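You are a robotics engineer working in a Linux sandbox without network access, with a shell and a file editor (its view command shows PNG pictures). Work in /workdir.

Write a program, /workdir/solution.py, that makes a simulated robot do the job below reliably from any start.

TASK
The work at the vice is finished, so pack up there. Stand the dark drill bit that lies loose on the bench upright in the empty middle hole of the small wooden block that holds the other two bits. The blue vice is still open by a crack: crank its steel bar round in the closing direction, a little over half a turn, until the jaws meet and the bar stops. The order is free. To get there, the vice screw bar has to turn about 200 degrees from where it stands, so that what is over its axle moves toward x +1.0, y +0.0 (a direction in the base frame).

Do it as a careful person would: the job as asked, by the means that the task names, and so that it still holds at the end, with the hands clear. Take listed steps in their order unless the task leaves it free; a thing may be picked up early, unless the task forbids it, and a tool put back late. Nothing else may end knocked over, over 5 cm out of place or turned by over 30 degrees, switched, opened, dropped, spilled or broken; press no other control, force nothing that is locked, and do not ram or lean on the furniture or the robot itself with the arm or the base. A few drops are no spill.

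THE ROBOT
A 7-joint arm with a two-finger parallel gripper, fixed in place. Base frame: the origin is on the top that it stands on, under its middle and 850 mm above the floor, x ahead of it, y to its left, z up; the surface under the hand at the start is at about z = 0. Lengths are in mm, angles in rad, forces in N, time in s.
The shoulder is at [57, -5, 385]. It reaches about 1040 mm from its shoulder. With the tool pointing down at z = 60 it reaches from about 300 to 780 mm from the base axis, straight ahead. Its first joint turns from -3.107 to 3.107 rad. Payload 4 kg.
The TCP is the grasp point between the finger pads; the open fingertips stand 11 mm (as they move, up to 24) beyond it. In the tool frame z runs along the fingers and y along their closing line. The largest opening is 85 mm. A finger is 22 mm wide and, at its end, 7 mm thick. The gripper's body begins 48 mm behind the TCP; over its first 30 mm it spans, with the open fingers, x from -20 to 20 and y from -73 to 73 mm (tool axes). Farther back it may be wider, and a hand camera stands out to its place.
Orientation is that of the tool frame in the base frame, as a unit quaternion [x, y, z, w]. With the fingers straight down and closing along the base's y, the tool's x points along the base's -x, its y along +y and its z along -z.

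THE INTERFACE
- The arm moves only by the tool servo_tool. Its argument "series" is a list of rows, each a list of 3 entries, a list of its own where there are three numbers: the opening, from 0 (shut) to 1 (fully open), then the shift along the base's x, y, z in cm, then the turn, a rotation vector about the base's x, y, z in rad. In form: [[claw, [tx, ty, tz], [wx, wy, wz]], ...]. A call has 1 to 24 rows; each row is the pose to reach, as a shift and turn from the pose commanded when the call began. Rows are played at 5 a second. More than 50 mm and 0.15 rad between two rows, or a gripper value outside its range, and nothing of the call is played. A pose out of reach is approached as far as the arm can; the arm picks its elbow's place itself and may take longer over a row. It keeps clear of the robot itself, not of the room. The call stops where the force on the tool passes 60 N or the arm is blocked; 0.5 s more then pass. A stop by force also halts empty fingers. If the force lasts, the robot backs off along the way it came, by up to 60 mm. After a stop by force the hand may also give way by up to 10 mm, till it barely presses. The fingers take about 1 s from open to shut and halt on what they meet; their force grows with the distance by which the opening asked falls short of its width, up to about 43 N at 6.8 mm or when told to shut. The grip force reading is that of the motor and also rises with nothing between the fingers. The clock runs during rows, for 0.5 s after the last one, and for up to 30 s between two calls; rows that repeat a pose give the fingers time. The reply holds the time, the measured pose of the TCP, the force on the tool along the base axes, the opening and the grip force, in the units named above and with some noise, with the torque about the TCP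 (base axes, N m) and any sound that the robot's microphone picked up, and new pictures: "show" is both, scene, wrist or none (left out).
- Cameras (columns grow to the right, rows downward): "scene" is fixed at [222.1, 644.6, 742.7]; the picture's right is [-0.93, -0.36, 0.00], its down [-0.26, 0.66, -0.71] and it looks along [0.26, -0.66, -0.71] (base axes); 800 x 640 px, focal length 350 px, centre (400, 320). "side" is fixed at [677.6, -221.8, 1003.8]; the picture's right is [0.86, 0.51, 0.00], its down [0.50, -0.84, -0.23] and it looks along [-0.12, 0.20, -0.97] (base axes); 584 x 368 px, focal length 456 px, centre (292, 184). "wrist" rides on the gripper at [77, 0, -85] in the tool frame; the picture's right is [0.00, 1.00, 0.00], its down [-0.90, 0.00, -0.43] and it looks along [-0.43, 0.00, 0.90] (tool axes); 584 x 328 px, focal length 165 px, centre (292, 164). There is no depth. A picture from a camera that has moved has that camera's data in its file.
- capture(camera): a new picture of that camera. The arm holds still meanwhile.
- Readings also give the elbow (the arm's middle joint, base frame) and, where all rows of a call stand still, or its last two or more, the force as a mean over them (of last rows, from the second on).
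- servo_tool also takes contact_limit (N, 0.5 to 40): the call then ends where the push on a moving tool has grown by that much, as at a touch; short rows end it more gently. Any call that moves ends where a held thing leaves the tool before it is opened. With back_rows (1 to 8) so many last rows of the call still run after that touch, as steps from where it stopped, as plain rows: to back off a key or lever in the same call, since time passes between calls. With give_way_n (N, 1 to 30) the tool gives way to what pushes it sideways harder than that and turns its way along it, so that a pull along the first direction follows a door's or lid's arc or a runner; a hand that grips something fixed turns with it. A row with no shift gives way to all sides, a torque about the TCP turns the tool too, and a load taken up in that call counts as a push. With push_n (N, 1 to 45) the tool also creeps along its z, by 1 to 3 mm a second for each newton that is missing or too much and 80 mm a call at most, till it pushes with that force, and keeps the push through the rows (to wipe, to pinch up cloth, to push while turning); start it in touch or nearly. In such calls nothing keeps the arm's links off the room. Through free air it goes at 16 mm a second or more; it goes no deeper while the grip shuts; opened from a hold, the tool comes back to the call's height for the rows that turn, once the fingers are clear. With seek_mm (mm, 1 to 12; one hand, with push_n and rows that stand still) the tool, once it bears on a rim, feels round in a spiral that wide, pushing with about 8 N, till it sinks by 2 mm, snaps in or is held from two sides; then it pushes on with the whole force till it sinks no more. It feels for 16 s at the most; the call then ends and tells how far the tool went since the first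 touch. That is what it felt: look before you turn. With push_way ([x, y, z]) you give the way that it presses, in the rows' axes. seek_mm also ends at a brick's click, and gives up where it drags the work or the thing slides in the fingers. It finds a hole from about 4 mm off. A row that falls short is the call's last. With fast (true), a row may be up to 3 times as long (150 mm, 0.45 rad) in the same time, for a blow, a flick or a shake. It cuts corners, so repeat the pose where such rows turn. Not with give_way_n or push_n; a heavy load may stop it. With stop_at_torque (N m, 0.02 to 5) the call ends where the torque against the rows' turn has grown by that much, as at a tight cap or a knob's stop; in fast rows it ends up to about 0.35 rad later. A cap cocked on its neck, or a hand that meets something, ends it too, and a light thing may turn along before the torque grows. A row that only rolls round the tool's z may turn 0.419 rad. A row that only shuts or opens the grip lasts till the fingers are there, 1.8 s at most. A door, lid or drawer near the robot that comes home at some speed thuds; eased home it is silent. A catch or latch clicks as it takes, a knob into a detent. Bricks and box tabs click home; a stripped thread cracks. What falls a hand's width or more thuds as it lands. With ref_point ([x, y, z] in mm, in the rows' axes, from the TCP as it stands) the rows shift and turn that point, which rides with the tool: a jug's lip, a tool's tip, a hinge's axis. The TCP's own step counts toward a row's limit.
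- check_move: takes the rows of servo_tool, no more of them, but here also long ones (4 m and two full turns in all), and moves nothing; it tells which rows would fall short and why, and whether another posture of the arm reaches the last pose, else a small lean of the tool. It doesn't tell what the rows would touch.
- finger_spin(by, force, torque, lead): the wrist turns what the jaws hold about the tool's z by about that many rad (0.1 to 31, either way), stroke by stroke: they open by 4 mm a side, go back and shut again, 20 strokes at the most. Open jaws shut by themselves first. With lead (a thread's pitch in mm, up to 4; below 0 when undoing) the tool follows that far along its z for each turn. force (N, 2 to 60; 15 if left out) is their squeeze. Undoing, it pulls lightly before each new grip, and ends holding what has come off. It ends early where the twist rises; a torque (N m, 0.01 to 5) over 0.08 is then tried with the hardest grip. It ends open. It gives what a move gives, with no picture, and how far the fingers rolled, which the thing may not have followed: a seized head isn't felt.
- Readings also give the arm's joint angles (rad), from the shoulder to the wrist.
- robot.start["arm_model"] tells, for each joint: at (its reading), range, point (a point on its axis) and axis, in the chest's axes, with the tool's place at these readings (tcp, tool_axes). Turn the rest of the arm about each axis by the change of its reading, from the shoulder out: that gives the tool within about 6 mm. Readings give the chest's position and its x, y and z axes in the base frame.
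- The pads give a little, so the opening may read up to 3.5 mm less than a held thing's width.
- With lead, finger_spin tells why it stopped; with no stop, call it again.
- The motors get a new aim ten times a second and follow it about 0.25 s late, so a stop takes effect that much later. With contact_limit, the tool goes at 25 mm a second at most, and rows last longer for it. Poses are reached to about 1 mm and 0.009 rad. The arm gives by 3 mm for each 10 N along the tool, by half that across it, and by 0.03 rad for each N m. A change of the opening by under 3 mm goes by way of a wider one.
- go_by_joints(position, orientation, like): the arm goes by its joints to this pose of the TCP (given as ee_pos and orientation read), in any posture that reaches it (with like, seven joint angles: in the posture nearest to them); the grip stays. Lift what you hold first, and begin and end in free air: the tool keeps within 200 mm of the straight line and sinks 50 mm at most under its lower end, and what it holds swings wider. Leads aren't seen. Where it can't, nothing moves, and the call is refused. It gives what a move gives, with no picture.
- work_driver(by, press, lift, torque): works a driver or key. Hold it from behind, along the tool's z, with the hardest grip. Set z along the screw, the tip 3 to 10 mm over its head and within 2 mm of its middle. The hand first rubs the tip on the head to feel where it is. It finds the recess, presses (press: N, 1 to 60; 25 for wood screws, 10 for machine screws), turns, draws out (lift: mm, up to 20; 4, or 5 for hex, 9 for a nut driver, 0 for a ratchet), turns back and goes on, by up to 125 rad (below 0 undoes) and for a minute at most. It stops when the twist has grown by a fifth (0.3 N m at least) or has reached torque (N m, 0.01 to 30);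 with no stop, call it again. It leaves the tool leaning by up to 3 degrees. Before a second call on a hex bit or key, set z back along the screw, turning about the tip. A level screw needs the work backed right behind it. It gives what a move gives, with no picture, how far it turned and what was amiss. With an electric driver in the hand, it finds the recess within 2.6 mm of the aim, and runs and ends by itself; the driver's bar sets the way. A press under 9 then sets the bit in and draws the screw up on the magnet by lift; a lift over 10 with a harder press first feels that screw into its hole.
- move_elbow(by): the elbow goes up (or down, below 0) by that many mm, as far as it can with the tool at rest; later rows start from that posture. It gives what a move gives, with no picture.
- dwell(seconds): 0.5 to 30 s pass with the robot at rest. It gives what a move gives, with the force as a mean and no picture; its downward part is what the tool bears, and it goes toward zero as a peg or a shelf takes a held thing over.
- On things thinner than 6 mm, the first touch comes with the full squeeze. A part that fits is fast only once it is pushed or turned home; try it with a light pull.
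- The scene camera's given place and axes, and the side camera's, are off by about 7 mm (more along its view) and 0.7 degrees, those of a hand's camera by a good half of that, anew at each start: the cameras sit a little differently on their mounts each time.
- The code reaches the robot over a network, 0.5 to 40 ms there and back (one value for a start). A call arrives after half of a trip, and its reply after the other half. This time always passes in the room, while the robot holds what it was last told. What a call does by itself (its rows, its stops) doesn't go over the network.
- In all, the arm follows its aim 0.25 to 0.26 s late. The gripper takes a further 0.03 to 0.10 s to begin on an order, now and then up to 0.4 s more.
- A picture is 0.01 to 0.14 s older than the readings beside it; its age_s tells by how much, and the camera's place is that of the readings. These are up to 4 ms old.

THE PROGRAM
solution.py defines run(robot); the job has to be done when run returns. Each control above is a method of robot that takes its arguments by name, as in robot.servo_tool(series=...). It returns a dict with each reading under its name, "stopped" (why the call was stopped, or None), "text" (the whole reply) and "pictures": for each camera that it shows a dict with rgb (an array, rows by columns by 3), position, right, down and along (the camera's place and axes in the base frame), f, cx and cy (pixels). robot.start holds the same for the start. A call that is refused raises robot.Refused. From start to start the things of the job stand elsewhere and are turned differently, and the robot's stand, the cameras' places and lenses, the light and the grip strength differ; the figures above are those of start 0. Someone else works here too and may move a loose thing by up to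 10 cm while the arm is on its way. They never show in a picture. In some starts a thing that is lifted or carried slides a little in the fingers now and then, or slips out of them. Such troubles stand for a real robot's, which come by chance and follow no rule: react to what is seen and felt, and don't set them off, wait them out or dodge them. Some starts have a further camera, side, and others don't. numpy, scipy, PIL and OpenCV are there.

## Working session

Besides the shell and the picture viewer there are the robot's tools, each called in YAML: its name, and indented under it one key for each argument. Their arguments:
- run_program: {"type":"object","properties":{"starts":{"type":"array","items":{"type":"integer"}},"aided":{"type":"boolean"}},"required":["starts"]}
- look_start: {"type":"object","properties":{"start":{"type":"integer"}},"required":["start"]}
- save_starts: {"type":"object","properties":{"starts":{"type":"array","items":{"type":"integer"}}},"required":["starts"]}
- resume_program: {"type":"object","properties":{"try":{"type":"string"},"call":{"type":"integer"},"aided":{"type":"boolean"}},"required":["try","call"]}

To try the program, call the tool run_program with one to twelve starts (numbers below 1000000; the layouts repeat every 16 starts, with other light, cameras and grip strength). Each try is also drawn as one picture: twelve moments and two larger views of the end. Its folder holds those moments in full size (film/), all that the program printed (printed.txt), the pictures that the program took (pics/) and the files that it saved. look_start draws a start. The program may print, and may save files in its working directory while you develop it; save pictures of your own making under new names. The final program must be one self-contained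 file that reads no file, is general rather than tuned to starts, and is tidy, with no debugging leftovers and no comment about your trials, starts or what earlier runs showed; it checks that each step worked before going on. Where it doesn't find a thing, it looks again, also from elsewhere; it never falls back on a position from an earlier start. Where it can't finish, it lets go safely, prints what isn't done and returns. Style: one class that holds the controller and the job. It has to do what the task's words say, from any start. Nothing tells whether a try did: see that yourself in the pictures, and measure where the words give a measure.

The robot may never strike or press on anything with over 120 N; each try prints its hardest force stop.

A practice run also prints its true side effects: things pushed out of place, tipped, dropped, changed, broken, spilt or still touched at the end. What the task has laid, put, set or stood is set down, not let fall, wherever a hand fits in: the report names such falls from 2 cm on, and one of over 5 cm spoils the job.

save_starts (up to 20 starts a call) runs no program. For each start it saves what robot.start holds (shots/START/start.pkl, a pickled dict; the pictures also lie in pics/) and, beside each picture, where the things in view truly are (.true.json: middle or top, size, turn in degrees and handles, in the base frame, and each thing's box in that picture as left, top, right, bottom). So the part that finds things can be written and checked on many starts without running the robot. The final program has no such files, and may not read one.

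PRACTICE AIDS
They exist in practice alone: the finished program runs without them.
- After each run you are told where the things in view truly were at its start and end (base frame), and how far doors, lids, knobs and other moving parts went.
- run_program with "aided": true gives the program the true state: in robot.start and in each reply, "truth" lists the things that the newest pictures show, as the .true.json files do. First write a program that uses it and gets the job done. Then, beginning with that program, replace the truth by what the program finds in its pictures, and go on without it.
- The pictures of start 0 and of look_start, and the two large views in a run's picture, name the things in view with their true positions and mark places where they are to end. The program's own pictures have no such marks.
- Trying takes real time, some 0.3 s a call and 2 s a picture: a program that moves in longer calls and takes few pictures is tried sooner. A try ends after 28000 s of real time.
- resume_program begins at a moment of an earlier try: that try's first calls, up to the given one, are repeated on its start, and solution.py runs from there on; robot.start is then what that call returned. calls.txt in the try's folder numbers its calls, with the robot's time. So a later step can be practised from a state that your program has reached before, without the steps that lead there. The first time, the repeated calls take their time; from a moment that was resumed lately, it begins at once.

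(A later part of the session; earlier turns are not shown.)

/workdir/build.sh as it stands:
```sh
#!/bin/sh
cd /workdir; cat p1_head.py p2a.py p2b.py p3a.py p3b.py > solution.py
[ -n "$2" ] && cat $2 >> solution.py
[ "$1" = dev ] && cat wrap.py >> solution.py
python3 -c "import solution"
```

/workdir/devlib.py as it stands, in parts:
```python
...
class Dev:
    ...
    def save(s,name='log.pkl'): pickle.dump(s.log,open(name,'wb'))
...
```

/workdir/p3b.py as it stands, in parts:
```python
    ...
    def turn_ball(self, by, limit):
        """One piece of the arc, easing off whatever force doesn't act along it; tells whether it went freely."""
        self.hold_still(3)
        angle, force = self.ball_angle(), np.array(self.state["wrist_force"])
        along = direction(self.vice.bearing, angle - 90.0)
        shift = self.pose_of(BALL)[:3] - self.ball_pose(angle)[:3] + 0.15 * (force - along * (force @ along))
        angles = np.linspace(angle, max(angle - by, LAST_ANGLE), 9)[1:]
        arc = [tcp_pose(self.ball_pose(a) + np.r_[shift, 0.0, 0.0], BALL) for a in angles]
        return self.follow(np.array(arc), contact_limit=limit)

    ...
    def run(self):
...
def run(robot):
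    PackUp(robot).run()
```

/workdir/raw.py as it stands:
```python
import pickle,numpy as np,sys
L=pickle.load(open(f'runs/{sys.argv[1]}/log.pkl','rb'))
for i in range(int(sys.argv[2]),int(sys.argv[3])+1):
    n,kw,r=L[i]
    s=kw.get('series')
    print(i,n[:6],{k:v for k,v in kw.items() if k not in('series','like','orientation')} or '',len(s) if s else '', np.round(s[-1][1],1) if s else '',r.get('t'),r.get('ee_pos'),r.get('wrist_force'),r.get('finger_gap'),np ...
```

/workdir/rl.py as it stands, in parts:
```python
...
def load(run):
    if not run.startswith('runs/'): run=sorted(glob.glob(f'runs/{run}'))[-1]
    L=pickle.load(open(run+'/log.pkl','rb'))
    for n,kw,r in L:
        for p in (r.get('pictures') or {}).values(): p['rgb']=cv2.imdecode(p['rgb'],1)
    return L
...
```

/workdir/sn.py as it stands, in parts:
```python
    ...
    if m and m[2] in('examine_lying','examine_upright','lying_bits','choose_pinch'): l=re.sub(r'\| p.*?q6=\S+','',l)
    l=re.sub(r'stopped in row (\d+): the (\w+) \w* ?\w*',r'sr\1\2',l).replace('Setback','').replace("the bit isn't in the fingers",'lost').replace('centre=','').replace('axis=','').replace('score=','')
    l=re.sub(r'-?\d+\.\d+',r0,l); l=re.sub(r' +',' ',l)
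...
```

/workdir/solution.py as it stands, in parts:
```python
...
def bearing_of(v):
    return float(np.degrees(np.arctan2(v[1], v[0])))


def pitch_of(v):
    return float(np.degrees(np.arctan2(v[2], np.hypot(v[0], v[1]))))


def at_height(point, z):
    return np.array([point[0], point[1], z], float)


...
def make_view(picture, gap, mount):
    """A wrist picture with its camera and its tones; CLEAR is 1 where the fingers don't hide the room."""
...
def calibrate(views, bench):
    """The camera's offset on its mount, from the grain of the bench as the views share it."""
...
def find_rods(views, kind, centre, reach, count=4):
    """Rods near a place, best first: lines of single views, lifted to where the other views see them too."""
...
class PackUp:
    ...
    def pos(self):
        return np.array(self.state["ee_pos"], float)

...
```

run_program:
  starts: [66,67,68,69,70,71,72,73,74,75,76,77]

```text
start 66: the program ran to its end; ended at 287 s after 234 calls; force stops 0; side effects: none; picture: runs/025_start66/film.png
truly, at the start (base frame, mm): medium drill bit middle [651.0, -28.0, 3.0], turned 180.0 degrees; bit block slot top [689.0, -494.0, 7.0], turned 8.0 degrees; vice screw bar middle [830.0, 198.0, 46.0], turned to 200.0 degrees (shut 0.0, open 200.0); timber batten middle [520.0, 50.0, 20.0], turned -178.0 degrees; marked pine block middle [500.0, -140.0, 18.0], turned -176.0 degrees; vice jaw middle [830.0, 123.0, 70.0], slid to 3.3 (shut 0.0, open 80.0)
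truly, at the end (base frame, mm): medium drill bit middle [689.0, -493.0, 55.0], turned 42.0 degrees; bit block slot top [689.0, -494.0, 7.0], turned 8.0 degrees; vice screw bar middle [830.0, 195.0, 46.0], turned to 0.0 degrees (shut 0.0, open 200.0); thick drill bit middle [730.0, -488.0, 61.0], turned 8.0 degrees; thin drill bit middle [647.0, -500.0, 49.0], turned 8.0 degrees; drill bit block middle [689.0, -494.0, 15.0], turned 8.0 degrees; wire wheel middle [700.0, -280.0, 25.0], turned 180.0 degrees; coach bolt middle [820.0, -350.0, 12.0], turned -20.0 degrees; eye bolt middle [785.0, -265.0, 4.0], turned -75.0 degrees; white rag middle [486.0, -551.0, 22.0], its own corners [[598.0, -547.0, 3.0], [503.0, -629.0, 4.0], [364.0, -619.0, 3.0], [451.0, -438.0, 3.0]], 31% lying open; rusty steel plate middle [760.0, -160.0, 6.0], turned 175.0 degrees; bolt middle [890.0, -260.0, 9.0], turned -152.0 degrees; marked pine block middle [500.0, -140.0, 18.0], turned -176.0 degrees; polystyrene block middle [552.0, -704.0, 67.0], turned -157.0 degrees; cardboard box lid middle [265.0, -248.0, 76.0], turned -175.0 degrees
truly, parts that move: vice screw bar turns from 0 (shut) to 200 (open) degrees: 200 at the start, -0 to 200 on the way, 0 at the end; vice jaw slides from 0 (shut) to 80 (open) mm: 3.3 at the start, 0 to 3.3 on the way, 0 at the end; drill chuck turns from 0 (shut) to 360 (open) degrees: 0 at the start, 0 to 0 on the way, 0 at the end
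The vice is shut.
The bit stands in its hole.

start 67: the program ran to its end; ended at 293 s after 235 calls; force stops 0; side effects: none; picture: runs/025_start67/film.png
truly, at the start (base frame, mm): medium drill bit middle [601.0, -28.0, 3.0], turned 180.0 degrees; bit block slot top [467.0, -305.0, 7.0], turned -14.0 degrees; vice screw bar middle [780.0, 198.0, 46.0], turned to 200.0 degrees (shut 0.0, open 200.0); timber batten middle [470.0, 50.0, 20.0], turned -178.0 degrees; marked pine block middle [450.0, -140.0, 18.0], turned -176.0 degrees; vice jaw middle [780.0, 124.0, 70.0], slid to 3.3 (shut 0.0, open 80.0); thin drill bit middle [426.0, -295.0, 49.0], turned -14.0 degrees; cardboard box lid middle [215.0, -248.0, 76.0], turned -175.0 degrees
truly, at the end (base frame, mm): medium drill bit middle [466.0, -305.0, 55.0], turned -163.0 degrees; bit block slot top [467.0, -305.0, 7.0], turned -14.0 degrees; vice screw bar middle [780.0, 195.0, 46.0], turned to -0.0 degrees (shut 0.0, open 200.0); thin drill bit middle [426.0, -295.0, 49.0], turned -14.0 degrees; marked pine block middle [450.0, -140.0, 18.0], turned -176.0 degrees; thick drill bit middle [508.0, -315.0, 61.0], turned -14.0 degrees; drill bit block middle [467.0, -305.0, 15.0], turned -14.0 degrees; cardboard box lid middle [215.0, -248.0, 76.0], turned -175.0 degrees; wire wheel middle [650.0, -280.0, 25.0], turned -180.0 degrees; timber batten middle [470.0, 50.0, 20.0], turned -178.0 degrees; rusty steel plate middle [710.0, -160.0, 6.0], turned 175.0 degrees; eye bolt middle [735.0, -265.0, 4.0], turned -75.0 degrees; white rag middle [436.0, -551.0, 22.0], its own corners [[548.0, -547.0, 3.0], [453.0, -629.0, 4.0], [314.0, -618.0, 3.0], [401.0, -438.0, 3.0]],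 31% lying open; coach bolt middle [770.0, -350.0, 12.0], turned -20.0 degrees; sealed battery middle [197.0, -492.0, 48.0], turned -179.0 degrees
truly, parts that move: vice screw bar turns from 0 (shut) to 200 (open) degrees: 200 at the start, -0 to 200 on the way, -0 at the end; vice jaw slides from 0 (shut) to 80 (open) mm: 3.3 at the start, 0 to 3.3 on the way, -0 at the end; cream charger black clamp lever turns from 0 (shut) to 28 (open) degrees: -0 at the start, -0 to -0 on the way, -0 at the end; drill chuck turns from 0 (shut) to 360 (open) degrees: 0 at the start, 0 to 0 on the way, 0 at the end
The vice is shut.
The bit stands in its hole.

start 68: the program ran to its end; ended at 289 s after 226 calls; force stops 0; side effects: none; picture: runs/025_start68/film.png
truly, at the start (base frame, mm): medium drill bit middle [651.0, -28.0, 3.0], turned 180.0 degrees; bit block slot top [488.0, -264.0, 7.0], turned -164.0 degrees; vice screw bar middle [830.0, 198.0, 46.0], turned to 200.0 degrees (shut 0.0, open 200.0); timber batten middle [520.0, 50.0, 20.0], turned -178.0 degrees; marked pine block middle [500.0, -140.0, 18.0], turned -176.0 degrees; vice jaw middle [830.0, 124.0, 70.0], slid to 3.3 (shut 0.0, open 80.0)
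truly, at the end (base frame, mm): medium drill bit middle [487.0, -263.0, 55.0], turned -131.0 degrees; bit block slot top [488.0, -264.0, 7.0], turned -164.0 degrees; vice screw bar middle [830.0, 195.0, 46.0], turned to -0.0 degrees (shut 0.0, open 200.0); thick drill bit middle [448.0, -276.0, 61.0], turned -164.0 degrees; marked pine block middle [500.0, -140.0, 18.0], turned -176.0 degrees; thin drill bit middle [529.0, -253.0, 49.0], turned -164.0 degrees; drill bit block middle [488.0, -264.0, 15.0], turned -164.0 degrees; cardboard box lid middle [265.0, -248.0, 76.0], turned -175.0 degrees; timber batten middle [520.0, 50.0, 20.0], turned -178.0 degrees; wire wheel middle [700.0, -280.0, 25.0], turned -180.0 degrees; rusty steel plate middle [760.0, -160.0, 6.0], turned 175.0 degrees; drill plug middle [92.0, -193.0, 21.0], turned 32.0 degrees; eye bolt middle [785.0, -265.0, 4.0], turned -75.0 degrees; drill chuck middle [90.0, -254.0, 36.0], turned to 0.0 degrees (shut 0.0, open 360.0); sealed battery middle [247.0, -492.0, 48.0], turned -179.0 degrees; white rag middle [486.0, -551.0, 22.0], its own corners [[598.0, -547.0, 3.0], [503.0, -629.0, 4.0], [364.0, -618.0, 3.0], [451.0, -438.0, 3.0]], 31% lying open
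truly, parts that move: vice screw bar turns from 0 (shut) to 200 (open) degrees: 200 at the start, -0 to 200 on the way, -0 at the end; vice jaw slides from 0 (shut) to 80 (open) mm: 3.3 at the start, 0 to 3.3 on the way, 0 at the end; drill chuck turns from 0 (shut) to 360 (open) degrees: 0 at the start, 0 to 0 on the way, 0 at the end
The vice is shut.
The bit stands in its hole.

start 69: the program ran to its end; ended at 274 s after 228 calls; force stops 0; side effects: none; picture: runs/025_start69/film.png
truly, at the start (base frame, mm): medium drill bit middle [651.0, -28.0, 3.0], turned 180.0 degrees; bit block slot top [618.0, -313.0, 7.0], turned -115.0 degrees; vice screw bar middle [830.0, 198.0, 46.0], turned to 200.0 degrees (shut 0.0, open 200.0); timber batten middle [520.0, 50.0, 20.0], turned -178.0 degrees
truly, at the end (base frame, mm): medium drill bit middle [617.0, -312.0, 55.0], turned 67.0 degrees; bit block slot top [617.0, -313.0, 7.0], turned -115.0 degrees; vice screw bar middle [830.0, 195.0, 46.0], turned to -0.0 degrees (shut 0.0, open 200.0); thick drill bit middle [599.0, -351.0, 61.0], turned -115.0 degrees; marked pine block middle [500.0, -140.0, 18.0], turned -176.0 degrees; drill bit block middle [617.0, -313.0, 15.0], turned -115.0 degrees; wire wheel middle [700.0, -280.0, 25.0], turned 180.0 degrees; rusty steel plate middle [760.0, -160.0, 6.0], turned 175.0 degrees; eye bolt middle [785.0, -265.0, 4.0], turned -75.0 degrees; timber batten middle [520.0, 50.0, 20.0], turned -178.0 degrees; coach bolt middle [820.0, -350.0, 12.0], turned -20.0 degrees; cardboard box lid middle [265.0, -248.0, 76.0], turned -175.0 degrees; bolt middle [890.0, -260.0, 9.0], turned -152.0 degrees; white rag middle [486.0, -551.0,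 22.0], its own corners [[598.0, -547.0, 3.0], [503.0, -629.0, 4.0], [364.0, -619.0, 3.0], [451.0, -438.0, 3.0]], 31% lying open; vice jaw middle [830.0, 120.0, 70.0], slid to 0.0 (shut 0.0, open 80.0)
truly, parts that move: vice screw bar turns from 0 (shut) to 200 (open) degrees: 200 at the start, -0 to 200 on the way, -0 at the end; vice jaw slides from 0 (shut) to 80 (open) mm: 3.3 at the start, 0 to 3.3 on the way, 0 at the end; drill chuck turns from 0 (shut) to 360 (open) degrees: 0 at the start, 0 to 0 on the way, 0 at the end
The vice is shut.
The bit stands in its hole.

start 70: the program ran to its end; ended at 296 s after 230 calls; force stops 0; side effects: none; picture: runs/025_start70/film.png
truly, at the start (base frame, mm): medium drill bit middle [601.0, -28.0, 3.0], turned 180.0 degrees; bit block slot top [437.0, -287.0, 7.0], turned 157.0 degrees; vice screw bar middle [780.0, 198.0, 46.0], turned to 200.0 degrees (shut 0.0, open 200.0); thick drill bit middle [398.0, -271.0, 61.0], turned 157.0 degrees; drill bit block middle [437.0, -287.0, 15.0], turned 157.0 degrees; sealed battery middle [197.0, -492.0, 48.0], turned -179.0 degrees; cardboard box lid middle [215.0, -248.0, 76.0], turned -175.0 degrees; white rag middle [436.0, -551.0, 22.0], its own corners [[548.0, -547.0, 3.0], [453.0, -629.0, 4.0], [314.0, -619.0, 3.0], [401.0, -438.0, 3.0]], 31% lying open; mower battery middle [167.0, -625.0, 79.0], turned -179.0 degrees; marked pine block middle [450.0, -140.0, 18.0], turned -176.0 degrees; polystyrene block middle [502.0, -704.0, 67.0], turned -157.0 degrees; wire wheel middle [650.0, -280.0, 25.0], turned 180.0 degrees
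truly, at the end (base frame, mm): medium drill bit middle [438.0, -286.0, 55.0], turned -11.0 degrees; bit block slot top [437.0, -286.0, 7.0], turned 157.0 degrees; vice screw bar middle [780.0, 195.0, 46.0], turned to 0.0 degrees (shut 0.0, open 200.0); thick drill bit middle [398.0, -270.0, 61.0], turned 157.0 degrees; marked pine block middle [450.0, -140.0, 18.0], turned -176.0 degrees; thin drill bit middle [476.0, -302.0, 49.0], turned 157.0 degrees; drill bit block middle [437.0, -286.0, 15.0], turned 157.0 degrees; cardboard box lid middle [215.0, -248.0, 76.0], turned -175.0 degrees; timber batten middle [470.0, 50.0, 20.0], turned -178.0 degrees; wire wheel middle [650.0, -280.0, 25.0], turned 180.0 degrees; rusty steel plate middle [710.0, -160.0, 6.0], turned 175.0 degrees; eye bolt middle [735.0, -265.0, 4.0], turned -75.0 degrees; drill plug middle [42.0, -193.0, 21.0], turned 32.0 degrees; sealed battery middle [197.0, -492.0, 48.0], turned -179.0 degrees; drill chuck middle [40.0, -254.0, 36.0], turned to 0.0 degrees (shut 0.0, open 360.0); white rag middle [436.0, -551.0, 22.0], its own corners [[548.0, -547.0, 3.0], [453.0, -629.0, 4.0], [314.0, -619.0, 3.0], [401.0, -438.0, 3.0]], 31% lying open
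truly, parts that move: vice screw bar turns from 0 (shut) to 200 (open) degrees: 200 at the start, -0 to 200 on the way, 0 at the end; vice jaw slides from 0 (shut) to 80 (open) mm: 3.3 at the start, 0 to 3.3 on the way, 0 at the end; drill chuck turns from 0 (shut) to 360 (open) degrees: 0 at the start, 0 to 0 on the way, 0 at the end
The vice is shut.
The bit stands in its hole.

start 71: the program ran to its end; ended at 292 s after 232 calls; force stops 0; side effects: none; picture: runs/025_start71/film.png
truly, at the start (base frame, mm): medium drill bit middle [601.0, -28.0, 3.0], turned 180.0 degrees; bit block slot top [612.0, -453.0, 7.0], turned -120.0 degrees; vice screw bar middle [780.0, 198.0, 46.0], turned to 200.0 degrees (shut 0.0, open 200.0); timber batten middle [470.0, 50.0, 20.0], turned -178.0 degrees; marked pine block middle [450.0, -140.0, 18.0], turned -176.0 degrees; vice jaw middle [780.0, 123.0, 70.0], slid to 3.3 (shut 0.0, open 80.0); rusty steel plate middle [710.0, -160.0, 6.0], turned 175.0 degrees; wire wheel middle [650.0, -280.0, 25.0], turned 180.0 degrees; eye bolt middle [735.0, -265.0, 4.0], turned -75.0 degrees
truly, at the end (base frame, mm): medium drill bit middle [612.0, -453.0, 55.0], turned 63.0 degrees; bit block slot top [612.0, -454.0, 7.0], turned -120.0 degrees; vice screw bar middle [780.0, 195.0, 46.0], turned to -0.0 degrees (shut 0.0, open 200.0); thick drill bit middle [591.0, -490.0, 61.0], turned -120.0 degrees; wire wheel middle [650.0, -280.0, 25.0], turned 180.0 degrees; drill bit block middle [612.0, -454.0, 15.0], turned -120.0 degrees; coach bolt middle [770.0, -350.0, 12.0], turned -20.0 degrees; eye bolt middle [735.0, -265.0, 4.0], turned -75.0 degrees; rusty steel plate middle [710.0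, -160.0, 6.0], turned 175.0 degrees; marked pine block middle [450.0, -140.0, 18.0], turned -176.0 degrees; white rag middle [436.0, -551.0, 22.0], its own corners [[548.0, -547.0, 3.0], [453.0, -629.0, 4.0], [314.0, -619.0, 3.0], [401.0, -438.0, 3.0]], 31% lying open; bolt middle [840.0, -260.0, 9.0], turned -152.0 degrees; polystyrene block middle [502.0, -704.0, 67.0], turned -157.0 degrees; cardboard box lid middle [215.0, -248.0, 76.0], turned -175.0 degrees; sealed battery middle [197.0, -492.0, 48.0], turned -179.0 degrees
truly, parts that move: vice screw bar turns from 0 (shut) to 200 (open) degrees: 200 at the start, 0 to 200 on the way, -0 at the end; vice jaw slides from 0 (shut) to 80 (open) mm: 3.3 at the start, 0 to 3.3 on the way, 0 at the end; drill chuck turns from 0 (shut) to 360 (open) degrees: 0 at the start, 0 to 0 on the way, 0 at the end
The vice is shut.
The bit stands in its hole.

start 72: the program ran to its end; ended at 281 s after 228 calls; force stops 0; side effects: none; picture: runs/025_start72/film.png
truly, at the start (base frame, mm): medium drill bit middle [651.0, -28.0, 3.0], turned 180.0 degrees; bit block slot top [541.0, -292.0, 7.0], turned -170.0 degrees; vice screw bar middle [830.0, 198.0, 46.0], turned to 200.0 degrees (shut 0.0, open 200.0); timber batten middle [520.0, 50.0, 20.0], turned -178.0 degrees; marked pine block middle [500.0, -140.0, 18.0], turned -176.0 degrees; thin drill bit middle [582.0, -285.0, 49.0], turned -170.0 degrees; thick drill bit middle [499.0, -299.0, 61.0], turned -170.0 degrees; rusty steel plate middle [760.0, -160.0, 6.0], turned 175.0 degrees; vice jaw middle [830.0, 123.0, 70.0], slid to 3.3 (shut 0.0, open 80.0); drill bit block middle [541.0, -292.0, 15.0], turned -170.0 degrees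; wire wheel middle [700.0, -280.0, 25.0], turned 180.0 degrees; cardboard box lid middle [265.0, -248.0, 76.0], turned -175.0 degrees; eye bolt middle [785.0, -265.0, 4.0], turned -75.0 degrees
truly, at the end (base frame, mm): medium drill bit middle [541.0, -290.0, 55.0], turned 12.0 degrees; bit block slot top [541.0, -291.0, 7.0], turned -170.0 degrees; vice screw bar middle [830.0, 195.0, 46.0], turned to 0.0 degrees (shut 0.0, open 200.0); thick drill bit middle [499.0, -298.0, 61.0], turned -170.0 degrees; marked pine block middle [500.0, -140.0, 18.0], turned -176.0 degrees; thin drill bit middle [582.0, -284.0, 49.0], turned -170.0 degrees; drill bit block middle [541.0, -291.0, 15.0], turned -170.0 degrees; cardboard box lid middle [265.0, -248.0, 76.0], turned -175.0 degrees; wire wheel middle [700.0, -280.0, 25.0], turned 180.0 degrees; timber batten middle [520.0, 50.0, 20.0], turned -178.0 degrees; rusty steel plate middle [760.0, -160.0, 6.0], turned 175.0 degrees; eye bolt middle [785.0, -265.0, 4.0], turned -75.0 degrees; coach bolt middle [820.0, -350.0, 12.0], turned -20.0 degrees; white rag middle [486.0, -551.0, 22.0], its own corners [[598.0, -547.0, 3.0], [503.0, -629.0, 4.0], [364.0, -619.0, 3.0], [451.0, -438.0, 3.0]], 31% lying open; card scrap middle [139.0, -155.0, 2.0], turned -160.0 degrees; sealed battery middle [247.0, -492.0, 48.0], turned -179.0 degrees
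truly, parts that move: vice screw bar turns from 0 (shut) to 200 (open) degrees: 200 at the start, -0 to 200 on the way, 0 at the end; vice jaw slides from 0 (shut) to 80 (open) mm: 3.3 at the start, 0 to 3.3 on the way, 0 at the end; drill chuck turns from 0 (shut) to 360 (open) degrees: 0 at the start, 0 to 0 on the way, 0 at the end
The vice is shut.
The bit stands in its hole.

start 73: the program ran to its end; ended at 1157 s after 1080 calls; force stops 0; side effects: none; picture: runs/025_start73/film.png
truly, at the start (base frame, mm): medium drill bit middle [601.0, -28.0, 3.0], turned 180.0 degrees; bit block slot top [445.0, -325.0, 7.0], turned 163.0 degrees; vice screw bar middle [780.0, 198.0, 46.0], turned to 200.0 degrees (shut 0.0, open 200.0); timber batten middle [470.0, 50.0, 20.0], turned -178.0 degrees; vice jaw middle [780.0, 124.0, 70.0], slid to 3.3 (shut 0.0, open 80.0); marked pine block middle [450.0, -140.0, 18.0], turned -176.0 degrees
truly, at the end (base frame, mm): medium drill bit middle [445.0, -324.0, 55.0], turned 166.0 degrees; bit block slot top [445.0, -325.0, 7.0], turned 163.0 degrees; vice screw bar middle [780.0, 195.0, 46.0], turned to -0.0 degrees (shut 0.0, open 200.0); thick drill bit middle [405.0, -312.0, 61.0], turned 163.0 degrees; marked pine block middle [438.0, -160.0, 18.0], turned -178.0 degrees; thin drill bit middle [485.0, -337.0, 49.0], turned 163.0 degrees; drill bit block middle [445.0, -325.0, 15.0], turned 163.0 degrees; cardboard box lid middle [215.0, -248.0, 76.0], turned -175.0 degrees; wire wheel middle [650.0, -280.0, 25.0], turned -180.0 degrees; timber batten middle [470.0, 50.0, 20.0], turned -178.0 degrees; rusty steel plate middle [710.0, -160.0, 6.0], turned 175.0 degrees; eye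 bolt middle [735.0, -265.0, 4.0], turned -75.0 degrees; white rag middle [436.0, -551.0, 22.0], its own corners [[548.0, -547.0, 3.0], [453.0, -629.0, 4.0], [314.0, -618.0, 3.0], [401.0, -438.0, 3.0]], 31% lying open; sealed battery middle [197.0, -492.0, 48.0], turned -179.0 degrees; coach bolt middle [770.0, -350.0, 12.0], turned -20.0 degrees; drill plug middle [42.0, -193.0, 21.0], turned 32.0 degrees
truly, parts that move: vice screw bar turns from 0 (shut) to 200 (open) degrees: 200 at the start, -0 to 200 on the way, -0 at the end; vice jaw slides from 0 (shut) to 80 (open) mm: 3.3 at the start, 0 to 3.3 on the way, -0 at the end; drill chuck turns from 0 (shut) to 360 (open) degrees: 0 at the start, 0 to 0 on the way, 0 at the end; cream charger black clamp lever turns from 0 (shut) to 28 (open) degrees: -0 at the start, -0 to -0 on the way, -0 at the end
Trying again: the bit isn't in the fingers.
Trying again: the bit isn't in the fingers.
Trying again: the bit isn't in the fingers.
Trying again: the bit isn't in the fingers.
Trying again: the bit isn't in the fingers.
Trying again: the bit isn't in the fingers.
Trying again: the bit isn't in the fingers.
Trying again: the bit isn't in the fingers.
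Trying again: the bit isn't in the fingers.
Trying again: the bit isn't in the fingers.
Trying again: the bit isn't in the fingers.
The vice is shut.
The bit stands in its hole.

start 74: the program ran to its end; ended at 263 s after 226 calls; force stops 0; side effects: none; picture: runs/025_start74/film.png
truly, at the start (base frame, mm): medium drill bit middle [651.0, -28.0, 3.0], turned 180.0 degrees; bit block slot top [531.0, -310.0, 7.0], turned -94.0 degrees; vice screw bar middle [830.0, 198.0, 46.0], turned to 200.0 degrees (shut 0.0, open 200.0); thick drill bit middle [528.0, -352.0, 61.0], turned -94.0 degrees; drill bit block middle [531.0, -310.0, 15.0], turned -94.0 degrees; marked pine block middle [500.0, -140.0, 18.0], turned -176.0 degrees; cardboard box lid middle [265.0, -248.0, 76.0], turned -175.0 degrees; wire wheel middle [700.0, -280.0, 25.0], turned 180.0 degrees; white rag middle [486.0, -551.0, 22.0], its own corners [[598.0, -547.0, 3.0], [503.0, -629.0, 4.0], [364.0, -619.0, 3.0], [451.0, -438.0, 3.0]], 31% lying open; sealed battery middle [247.0, -492.0, 48.0], turned -179.0 degrees
truly, at the end (base frame, mm): medium drill bit middle [532.0, -310.0, 55.0], turned -41.0 degrees; bit block slot top [532.0, -310.0, 7.0], turned -94.0 degrees; vice screw bar middle [830.0, 195.0, 46.0], turned to 0.0 degrees (shut 0.0, open 200.0); marked pine block middle [500.0, -140.0, 18.0], turned -176.0 degrees; thick drill bit middle [529.0, -352.0, 61.0], turned -94.0 degrees; drill bit block middle [532.0, -310.0, 15.0], turned -94.0 degrees; cardboard box lid middle [265.0, -248.0, 76.0], turned -175.0 degrees; wire wheel middle [700.0, -280.0, 25.0], turned 180.0 degrees; timber batten middle [520.0, 50.0, 20.0], turned -178.0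 degrees; rusty steel plate middle [760.0, -160.0, 6.0], turned 175.0 degrees; eye bolt middle [785.0, -265.0, 4.0], turned -75.0 degrees; white rag middle [486.0, -551.0, 22.0], its own corners [[598.0, -547.0, 3.0], [503.0, -629.0, 4.0], [364.0, -619.0, 3.0], [451.0, -438.0, 3.0]], 31% lying open; coach bolt middle [820.0, -350.0, 12.0], turned -20.0 degrees; sealed battery middle [247.0, -492.0, 48.0], turned -179.0 degrees; drill plug middle [92.0, -193.0, 21.0], turned 32.0 degrees; drill chuck middle [90.0, -254.0, 36.0], turned to 0.0 degrees (shut 0.0, open 360.0)
truly, parts that move: vice screw bar turns from 0 (shut) to 200 (open) degrees: 200 at the start, -0 to 200 on the way, 0 at the end; vice jaw slides from 0 (shut) to 80 (open) mm: 3.3 at the start, 0 to 3.3 on the way, 0 at the end; drill chuck turns from 0 (shut) to 360 (open) degrees: 0 at the start, 0 to 0 on the way, 0 at the end
The vice is shut.
The bit stands in its hole.

start 75: the program ran to its end; ended at 409 s after 404 calls; force stops 0; side effects: none; picture: runs/025_start75/film.png
truly, at the start (base frame, mm): medium drill bit middle [651.0, -28.0, 3.0], turned 180.0 degrees; bit block slot top [670.0, -414.0, 7.0], turned -67.0 degrees; vice screw bar middle [830.0, 198.0, 46.0], turned to 200.0 degrees (shut 0.0, open 200.0); cardboard box lid middle [265.0, -248.0, 76.0], turned -175.0 degrees; sealed battery middle [247.0, -492.0, 48.0], turned -179.0 degrees; white rag middle [486.0, -551.0, 22.0], its own corners [[598.0, -547.0, 3.0], [503.0, -629.0, 4.0], [364.0, -619.0, 3.0], [451.0, -438.0, 3.0]], 31% lying open; thin drill bit middle [653.0, -376.0, 49.0], turned -67.0 degrees; marked pine block middle [500.0, -140.0, 18.0], turned -176.0 degrees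; thick drill bit middle [686.0, -453.0, 61.0], turned -67.0 degrees; drill bit block middle [670.0, -414.0, 15.0], turned -67.0 degrees; mower battery middle [217.0, -625.0, 79.0], turned -179.0 degrees; wire wheel middle [700.0, -280.0, 25.0], turned 180.0 degrees; drill chuck middle [90.0, -254.0, 36.0], turned to 0.0 degrees (shut 0.0, open 360.0); polystyrene block middle [552.0, -704.0, 67.0], turned -157.0 degrees; card scrap middle [139.0, -155.0, 2.0], turned -160.0 degrees; cream charger black clamp lever middle [45.0, -413.0, 7.0], turned to -0.0 degrees (shut 0.0, open 28.0)
truly, at the end (base frame, mm): medium drill bit middle [669.0, -414.0, 55.0], turned 127.0 degrees; bit block slot top [670.0, -414.0, 7.0], turned -67.0 degrees; vice screw bar middle [830.0, 195.0, 46.0], turned to -0.0 degrees (shut 0.0, open 200.0); wire wheel middle [700.0, -280.0, 25.0], turned 180.0 degrees; thick drill bit middle [686.0, -453.0, 61.0], turned -67.0 degrees; drill bit block middle [670.0, -414.0, 15.0], turned -67.0 degrees; eye bolt middle [785.0, -265.0, 4.0], turned -75.0 degrees; coach bolt middle [820.0, -350.0, 12.0], turned -20.0 degrees; rusty steel plate middle [760.0, -160.0, 6.0], turned 175.0 degrees; marked pine block middle [500.0, -140.0, 18.0], turned -176.0 degrees; bolt middle [890.0, -260.0, 9.0], turned -152.0 degrees; white rag middle [486.0, -551.0, 22.0], its own corners [[598.0, -547.0, 3.0], [503.0, -629.0, 4.0], [364.0, -619.0, 3.0], [451.0, -438.0, 3.0]], 31% lying open; cardboard box lid middle [265.0, -248.0, 76.0], turned -175.0 degrees; timber batten middle [520.0, 50.0, 20.0], turned -178.0 degrees; polystyrene block middle [552.0, -704.0, 67.0], turned -157.0 degrees
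truly, parts that move: vice screw bar turns from 0 (shut) to 200 (open) degrees: 200 at the start, -0 to 200 on the way, -0 at the end; drill chuck turns from 0 (shut) to 360 (open) degrees: 0 at the start, 0 to 0 on the way, 0 at the end; cream charger black clamp lever turns from 0 (shut) to 28 (open) degrees: -0 at the start, -0 to -0 on the way, -0 at the end; vice jaw slides from 0 (shut) to 80 (open) mm: 3.3 at the start, 0 to 3.3 on the way, 0 at the end
Trying again: the bit isn't in the fingers.
Trying again: the bit isn't in the fingers.
Trying again: the bit isn't in the fingers.
The vice is shut.
The bit stands in its hole.

start 76: the program ran to its end; ended at 723 s after 686 calls; force stops 0; side effects: none; picture: runs/025_start76/film.png
truly, at the start (base frame, mm): medium drill bit middle [651.0, -28.0, 3.0], turned 180.0 degrees; bit block slot top [484.0, -303.0, 7.0], turned 1.0 degrees; vice screw bar middle [830.0, 198.0, 46.0], turned to 200.0 degrees (shut 0.0, open 200.0); marked pine block middle [500.0, -140.0, 18.0], turned -176.0 degrees; timber batten middle [520.0, 50.0, 20.0], turned -178.0 degrees; thick drill bit middle [526.0, -303.0, 61.0], turned 1.0 degrees; thin drill bit middle [442.0, -304.0, 49.0], turned 1.0 degrees; drill bit block middle [484.0, -303.0, 15.0], turned 1.0 degrees; rusty steel plate middle [760.0, -160.0, 6.0], turned 175.0 degrees; wire wheel middle [700.0, -280.0, 25.0], turned 180.0 degrees; cardboard box lid middle [265.0, -248.0, 76.0], turned -175.0 degrees; vice jaw middle [830.0, 123.0, 70.0], slid to 3.3 (shut 0.0, open 80.0); eye bolt middle [785.0, -265.0, 4.0], turned -75.0 degrees
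truly, at the end (base frame, mm): medium drill bit middle [484.0, -305.0, 55.0], turned -121.0 degrees; bit block slot top [484.0, -305.0, 7.0], turned 1.0 degrees; vice screw bar middle [830.0, 195.0, 46.0], turned to -0.0 degrees (shut 0.0, open 200.0); thin drill bit middle [442.0, -305.0, 49.0], turned 1.0 degrees; thick drill bit middle [526.0, -304.0, 61.0], turned 1.0 degrees; marked pine block middle [500.0, -140.0, 18.0], turned -176.0 degrees; drill bit block middle [484.0, -305.0, 15.0], turned 1.0 degrees; cardboard box lid middle [265.0, -248.0, 76.0], turned -175.0 degrees; timber batten middle [520.0, 50.0, 20.0], turned -178.0 degrees; wire wheel middle [700.0, -280.0, 25.0], turned 180.0 degrees; rusty steel plate middle [760.0, -160.0, 6.0], turned 175.0 degrees; sealed battery middle [247.0, -492.0, 48.0], turned -179.0 degrees; eye bolt middle [785.0, -265.0, 4.0], turned -75.0 degrees; drill plug middle [92.0, -193.0, 21.0], turned 32.0 degrees; white rag middle [486.0, -551.0, 22.0], its own corners [[598.0, -547.0, 3.0], [503.0, -629.0, 4.0], [364.0, -619.0, 3.0], [451.0, -438.0, 3.0]], 31% lying open; drill chuck middle [90.0, -254.0, 36.0], turned to 0.0 degrees (shut 0.0, open 360.0)
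truly, parts that move: vice screw bar turns from 0 (shut) to 200 (open) degrees: 200 at the start, -0 to 200 on the way, -0 at the end; vice jaw slides from 0 (shut) to 80 (open) mm: 3.3 at the start, 0 to 3.3 on the way, 0 at the end; drill chuck turns from 0 (shut) to 360 (open) degrees: 0 at the start, 0 to 0 on the way, 0 at the end; cream charger black clamp lever turns from 0 (shut) to 28 (open) degrees: -0 at the start, -0 to -0 on the way, -0 at the end
Trying again: the bit isn't in the fingers.
Trying again: it found no way there; nothing moved.
Trying again: the bit isn't in the fingers.
Trying again: the bit isn't in the fingers.
Trying again: the bit isn't in the fingers.
The vice is shut.
The bit stands in its hole.

start 77: the program ran to its end; ended at 310 s after 247 calls; force stops 0; side effects: none; picture: runs/025_start77/film.png
truly, at the start (base frame, mm): medium drill bit middle [601.0, -28.0, 3.0], turned 180.0 degrees; bit block slot top [478.0, -276.0, 7.0], turned -83.0 degrees; vice screw bar middle [780.0, 198.0, 46.0], turned to 200.0 degrees (shut 0.0, open 200.0); thick drill bit middle [483.0, -318.0, 61.0], turned -83.0 degrees; marked pine block middle [450.0, -140.0, 18.0], turned -176.0 degrees; drill bit block middle [478.0, -276.0, 15.0], turned -83.0 degrees; wire wheel middle [650.0, -280.0, 25.0], turned 180.0 degrees; rusty steel plate middle [710.0, -160.0, 6.0], turned 175.0 degrees; timber batten middle [470.0, 50.0, 20.0], turned -178.0 degrees; eye bolt middle [735.0, -265.0, 4.0], turned -75.0 degrees; cardboard box lid middle [215.0, -248.0, 76.0], turned -175.0 degrees; coach bolt middle [770.0, -350.0, 12.0], turned -20.0 degrees; bolt middle [840.0, -260.0, 9.0], turned -152.0 degrees
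truly, at the end (base frame, mm): medium drill bit middle [478.0, -276.0, 55.0], turned -41.0 degrees; bit block slot top [478.0, -276.0, 7.0], turned -83.0 degrees; vice screw bar middle [780.0, 195.0, 46.0], turned to -0.0 degrees (shut 0.0, open 200.0); marked pine block middle [450.0, -140.0, 18.0], turned -176.0 degrees; thick drill bit middle [483.0, -318.0, 61.0], turned -83.0 degrees; drill bit block middle [478.0, -276.0, 15.0], turned -83.0 degrees; cardboard box lid middle [215.0, -248.0, 76.0], turned -175.0 degrees; timber batten middle [470.0, 50.0, 20.0], turned -178.0 degrees; wire wheel middle [650.0, -280.0, 25.0], turned 180.0 degrees; rusty steel plate middle [710.0, -160.0, 6.0], turned 175.0 degrees; eye bolt middle [735.0, -265.0, 4.0], turned -75.0 degrees; coach bolt middle [770.0, -350.0, 12.0], turned -20.0 degrees; white rag middle [436.0, -551.0, 22.0], its own corners [[548.0, -547.0, 3.0], [453.0, -629.0, 4.0], [314.0, -619.0, 3.0], [401.0, -438.0, 3.0]], 31% lying open; sealed battery middle [197.0, -492.0, 48.0], turned -179.0 degrees; drill chuck middle [40.0, -254.0, 36.0], turned to 0.0 degrees (shut 0.0, open 360.0)
truly, parts that move: vice screw bar turns from 0 (shut) to 200 (open) degrees: 200 at the start, -0 to 200 on the way, -0 at the end; vice jaw slides from 0 (shut) to 80 (open) mm: 3.3 at the start, 0 to 3.3 on the way, -0 at the end; drill chuck turns from 0 (shut) to 360 (open) degrees: 0 at the start, 0 to 0 on the way, 0 at the end
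The vice is shut.
The bit stands in its hole.
```

```bash
cd /workdir && cmp solution.py keep_025.py && cmp solution.py runs/025_start73/solution.py && echo same
cat > track.py <<'E'
import json,glob,sys,numpy as np,keep_025 as S
from PIL import Image
R=f'runs/{sys.argv[1]}/pics/'
fs=sorted(glob.glob(R+'*_wrist.png'),key=lambda f:int(f.split('/')[-1].split('_')[0]))[1:]
num=lambda f:int(f.split('/')[-1].split('_')[0])
def pic(f):
    d=json.load(open(f[:-3]+'json')); d['rgb']=np.array(Image.open(f).convert('RGB')); return d
m=S.calibrate([S.make_view(pic(f),85,np.zeros(6)) for f in fs[:9]],S.BENCH)
vs=[(num(f),S.make_view(pic(f),16,m)) for f in fs[21:]]
for i,(n,v) in enumerate(vs[:-3]):
    trio=[w for _,w in vs[i:i+3]]; nx=vs[i+3][0]
    if nx-vs[i+2][0]>9 and all(190<w.pos[2]<275 for w in trio):
        c=np.mean([w.pos for w in trio],0); r=S.find_rods(trio,S.BIT,S.at_height(c,10),140.,count=3)
        if r: print(n,vs[i+2][0],'next',nx,r[0].centre.round(),'bearing',round(S.bearing_of(r[0].axis)),'pitch',round(S.pitch_of(r[0].axis)),round(r[0].score,2))
E
python3 track.py 025_start73
```

```text
same
172 180 next 200 [601. -30.   1.] bearing 91 pitch 2 0.83
221 229 next 244 [ 492. -102.   35.] bearing 95 pitch 1 0.83
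280 288 next 308 [479. -76.  23.] bearing 74 pitch -36 0.84
343 351 next 371 [478. -78.  26.] bearing 73 pitch -35 0.85
409 417 next 437 [477. -80.  23.] bearing 74 pitch -34 0.84
473 482 next 499 [476. -80.  24.] bearing 73 pitch -35 0.84
535 543 next 561 [475. -83.  27.] bearing 73 pitch -34 0.83
597 605 next 625 [473. -85.  22.] bearing 75 pitch -32 0.84
661 669 next 686 [474. -87.  26.] bearing 74 pitch -33 0.83
721 730 next 749 [474. -90.  25.] bearing 67 pitch -35 0.84
769 777 next 792 [ 490. -117.   36.] bearing 94 pitch 5 0.8
827 836 next 851 [540. -78.   2.] bearing 153 pitch -2 0.85
886 895 next 913 [535. -88.   4.] bearing 153 pitch -3 0.8
944 952 next 973 [ 490. -102.   28.] bearing 92 pitch -39 0.84
991 999 next 1020 [ 481. -125.   35.] bearing 91 pitch -6 0.83
1038 1046 next 1062 [ 482. -124.   34.] bearing 92 pitch 0 0.83
1096 1104 next 1120 [ 480. -123.   34.] bearing 90 pitch -3 0.84
```

```bash
cd /workdir && sed -n 235,300p runs/025_start73/calls.txt | sed 's/ s servo_tool//; s/ s check_move/c/' | tr '\n' ';'; echo; python3 - <<'E'
from PIL import Image,ImageDraw
R='runs/025_start73/pics/'
M=Image.new('RGB',(1200,400))
for i,n in enumerate(('280','288','351')):
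    im=Image.open(R+n+'_wrist.png').convert('RGB').crop((212,20,372,180)).resize((400,400),Image.BICUBIC); ImageDraw.Draw(im).text((4,4),n,fill='yellow'); M.paste(im,(400*i,0))
M.save('v/s73.png')
E
```

```text
235 278.7c;236 278.7c;237 280.2;238 280.9;239 281.0c;240 281.0c;241 282.6;242 283.3;243 286.2;244 286.2c;245 286.2c;246 288.8;247 289.5;248 289.5c;249 289.6c;250 291.1;251 291.8;252 291.8c;253 291.9c;254 293.6;255 294.3;256 295.2c;257 295.2c;258 298.8;259 302.1;260 304.5;261 305.2;262 305.9;263 306.7;264 308.9;265 310.1;266 311.4;267 312.9;268 313.8;269 313.8c;270 313.9c;271 316.6;272 319.1;273 319.8;274 320.8;275 323.2 s go_by_joints;276 323.2c;277 325.2;278 325.9;279 326.2c;280 326.2c;281 328.4;282 329.1;283 329.1c;284 329.1c;285 330.7;286 331.4;287 331.6c;288 331.7c;289 333.2;290 333.9;291 333.9c;292 334.0c;293 335.7;294 336.4;295 336.4c;296 336.5c;297 338.0;298 338.7;299 338.8c;300 338.8c;
```

View /workdir/v/s73.png

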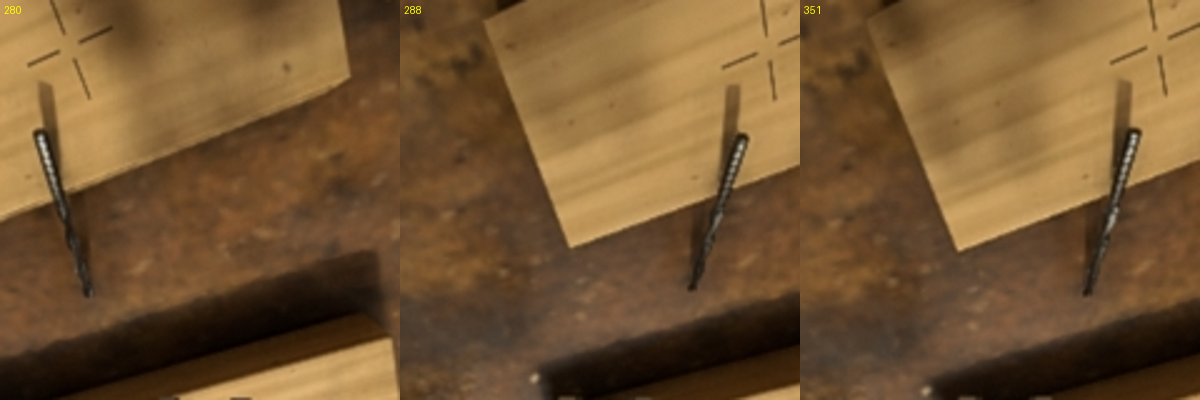

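```bash
cd /workdir && cat > xbit.py <<'E'

PackUp.close_vice = lambda self: True
_lay = PackUp.lay_ready
_count = [0]
def _lay2(self, bit):
    _count[0] += 1
    if _count[0] > 2: raise SystemError('enough')
    return _lay(self, bit)
PackUp.lay_ready = _lay2
E
./build.sh dev xbit.py
```

```text
(no output)
```

resume_program:
  try: "025_start73"
  call: 243
  aided: true

```text
start 73: the program ran to its end; ended at 478 s after 174 calls; force stops 0; side effects: none; picture: runs/026_start73/film.png
truly, at the start (base frame, mm): medium drill bit middle [601.0, -28.0, 3.0], turned 180.0 degrees; bit block slot top [445.0, -325.0, 7.0], turned 163.0 degrees; vice screw bar middle [780.0, 198.0, 46.0], turned to 200.0 degrees (shut 0.0, open 200.0); timber batten middle [470.0, 50.0, 20.0], turned -178.0 degrees; vice jaw middle [780.0, 124.0, 70.0], slid to 3.3 (shut 0.0, open 80.0); marked pine block middle [450.0, -140.0, 18.0], turned -176.0 degrees
truly, at the end (base frame, mm): medium drill bit middle [480.0, -79.0, 27.0], turned 169.0 degrees; bit block slot top [445.0, -325.0, 7.0], turned 163.0 degrees; vice screw bar middle [780.0, 195.0, 46.0], turned to -0.0 degrees (shut 0.0, open 200.0); timber batten middle [470.0, 50.0, 20.0], turned -178.0 degrees; marked pine block middle [450.0, -142.0, 18.0], turned -176.0 degrees; rusty steel plate middle [710.0, -160.0, 6.0], turned 175.0 degrees; wire wheel middle [650.0, -280.0, 25.0], turned -180.0 degrees; vice jaw middle [780.0, 120.0, 70.0], slid to -0.0 (shut 0.0, open 80.0); thick drill bit middle [405.0, -313.0, 61.0], turned 163.0 degrees; eye bolt middle [735.0, -265.0, 4.0], turned -75.0 degrees; drill bit block middle [445.0, -325.0, 15.0], turned 163.0 degrees; cardboard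 box lid middle [215.0, -248.0, 76.0], turned -175.0 degrees; bolt middle [840.0, -260.0, 9.0], turned -152.0 degrees
truly, parts that move: vice screw bar turns from 0 (shut) to 200 (open) degrees: 200 at the start, -0 to 200 on the way, -0 at the end; vice jaw slides from 0 (shut) to 80 (open) mm: 3.3 at the start, 0 to 3.3 on the way, -0 at the end; drill chuck turns from 0 (shut) to 360 (open) degrees: 0 at the start, 0 to 0 on the way, 0 at the end; cream charger black clamp lever turns from 0 (shut) to 28 (open) degrees: -0 at the start, -0 to -0 on the way, -0 at the end
Trying again: the bit isn't in the fingers.
Trying again: the bit isn't in the fingers.
ost recent call last):
  File "solution.py", line 1311, in run
    try: _run(r)
         ~~~~^^^
  File "solution.py", line 1252, in run
    PackUp(robot).run()
    ~~~~~~~~~~~~~~~~~^^
  File "solution.py", line 1244, in run
    stands = self.persist(self.stand_bit, BIT_PATIENCE)
  File "solution.py", line 1235, in persist
    if step():
       ~~~~^^
  File "solution.py", line 1203, in stand_bit
    self.lay_ready(bit)
    ~~~~~~~~~~~~~~^^^^^
  File "solution.py", line 1296, in g
    try: r=f(*a,**k); return r
           ~^^^^^^^^
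  File "solution.py", line 1259, in _lay2
    if _count[0] > 2: raise SystemError('enough')
                      ^^^^^^^^^^^^^^^^^^^^^^^^^^^
SystemError: enough
```

```bash
cd /workdir && grep "examine_lying\|choose_pinch\|choose_rest\|touch\|lay_ready\|find_box" runs/026_start73/notes.txt | sed 's/ V:.*//; s/stopped in row/sr/; s/: the force on//' | cut -c1-200 | sed -n 3,14p; python3 - <<'E'
import re,subprocess
t=open('/workdir/runs/026_start73/notes.txt').read()
a=int(re.search(r'#(\d+) choose_pinch',t)[1]); b=int(re.search(r'#(\d+) lay_ready',t)[1])
print(subprocess.run(['python3','raw.py','026_start73',str(a+3),str(b)],capture_output=True,text=True).stdout.replace('servo_','').replace('contact_limit','cl'))
E
```

```text
#34 find_box {top=(444.7,-325.0,30.0) bearing=163.29 score=0.30} 
#43 find_box {top=(449.5,-140.1,35.0) bearing=4.26 score=0.30} 
#56 examine_lying {centre=(478.4,-77.1,29.5) axis=(-0.22,-0.80,0.56) score=0.84}  | p(545.2,-46.0,138.7,75.6,2.1) g16.1 F[-0.3, 0.4, 1.3] q6=0.7  T:[479.0, -76.0, 27.0] -168.0 123
#56 choose_rest [(491.9,-102.9,38.0) 94.26]  | p(545.2,-46.0,138.7,75.6,2.1) g16.1 F[-0.3, 0.4, 1.3] q6=0.7  T:[479.0, -76.0, 27.0] -168.0 123
#56 choose_pinch [(475.2,-89.0,37.9,254.8,34.3) 1 15.00 34.28]  | p(545.2,-46.0,138.7,75.6,2.1) g16.1 F[-0.3, 0.4, 1.3] q6=0.7  T:[479.0, -76.0, 27.0] -168.0 123
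#61 touch False  | p(479.1,-75.8,65.2,254.6,34.2) g16.1 F[0.6, 0.2, -0.1] q6=1.0  T:[479.0, -76.0, 27.0] -168.0 123
#62 touch True  | p(478.5,-75.6,54.9,255.1,34.2) g15.8 F[0.0, 1.0, 0.6] q6=1.0 sr 8 T:[479.0, -76.0, 27.0] -169.0 123
#63 lay_ready !Setback("the bit isn't in the fingers")  | p(479.7,-74.4,56.8,255.2,34.0) g0.2 F[0.8, 2.1, 4.2] q6=1.0  T:[479.0, -77.0, 27.0] -175.0 123
#75 find_box {top=(444.9,-324.7,30.0) bearing=163.13 score=0.30} 
#83 find_box {top=(449.4,-140.7,35.0) bearing=3.98 score=0.30} 
#112 examine_lying {centre=(479.0,-77.3,29.7) axis=(-0.23,-0.79,0.57) score=0.84}  | p(536.8,-47.4,136.0,75.0,2.2) g15.9 F[0.2, 0.5, -0.6] q6=0.7  T:[479.0, -77.0, 27.0] -176.0 123
#112 choose_rest [(491.9,-103.7,38.0) 93.98]  | p(536.8,-47.4,136.0,75.0,2.2) g15.9 F[0.2, 0.5, -0.6] q6=0.7  T:[479.0, -77.0, 27.0] -176.0 123
59   15 [-3.4 -1.6  0. ] 366.4 [509.5, -61.2, 137.4] [0.3, 1.2, 0.3] 16.1 [-0.3  0.9 -0.3  1.4  0.3  1.2 -0.3]  
60   14 [-3.1 -1.5 -2.5] 369.7 [478.7, -75.5, 112.8] [0.2, 0.9, -0.2] 16.1 [-0.1  0.9 -0.4  1.8  1.   1.1  0.3]  
61  {'cl': 5.0} 9 [ 0.  -0.  -4.8] 372.1 [479.1, -75.8, 65.2] [0.6, 0.2, -0.1] 16.1 [-0.   1.  -0.4  1.7  1.   1.   0.3]  
62  {'cl': 3.0} 8 [-0.  -0.  -1.4] 374.2 [478.5, -75.6, 54.9] [0.0, 1.0, 0.6] 15.8 [-0.   1.1 -0.3  1.7  1.   1.   0.3] stopped in row 8: the force on the tool  
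63   2 [0 0 0] 375.7 [479.7, -74.4, 56.8] [0.8, 2.1, 4.2] 0.2 [-0.   1.1 -0.4  1.7  1.   1.   0.3]  
```

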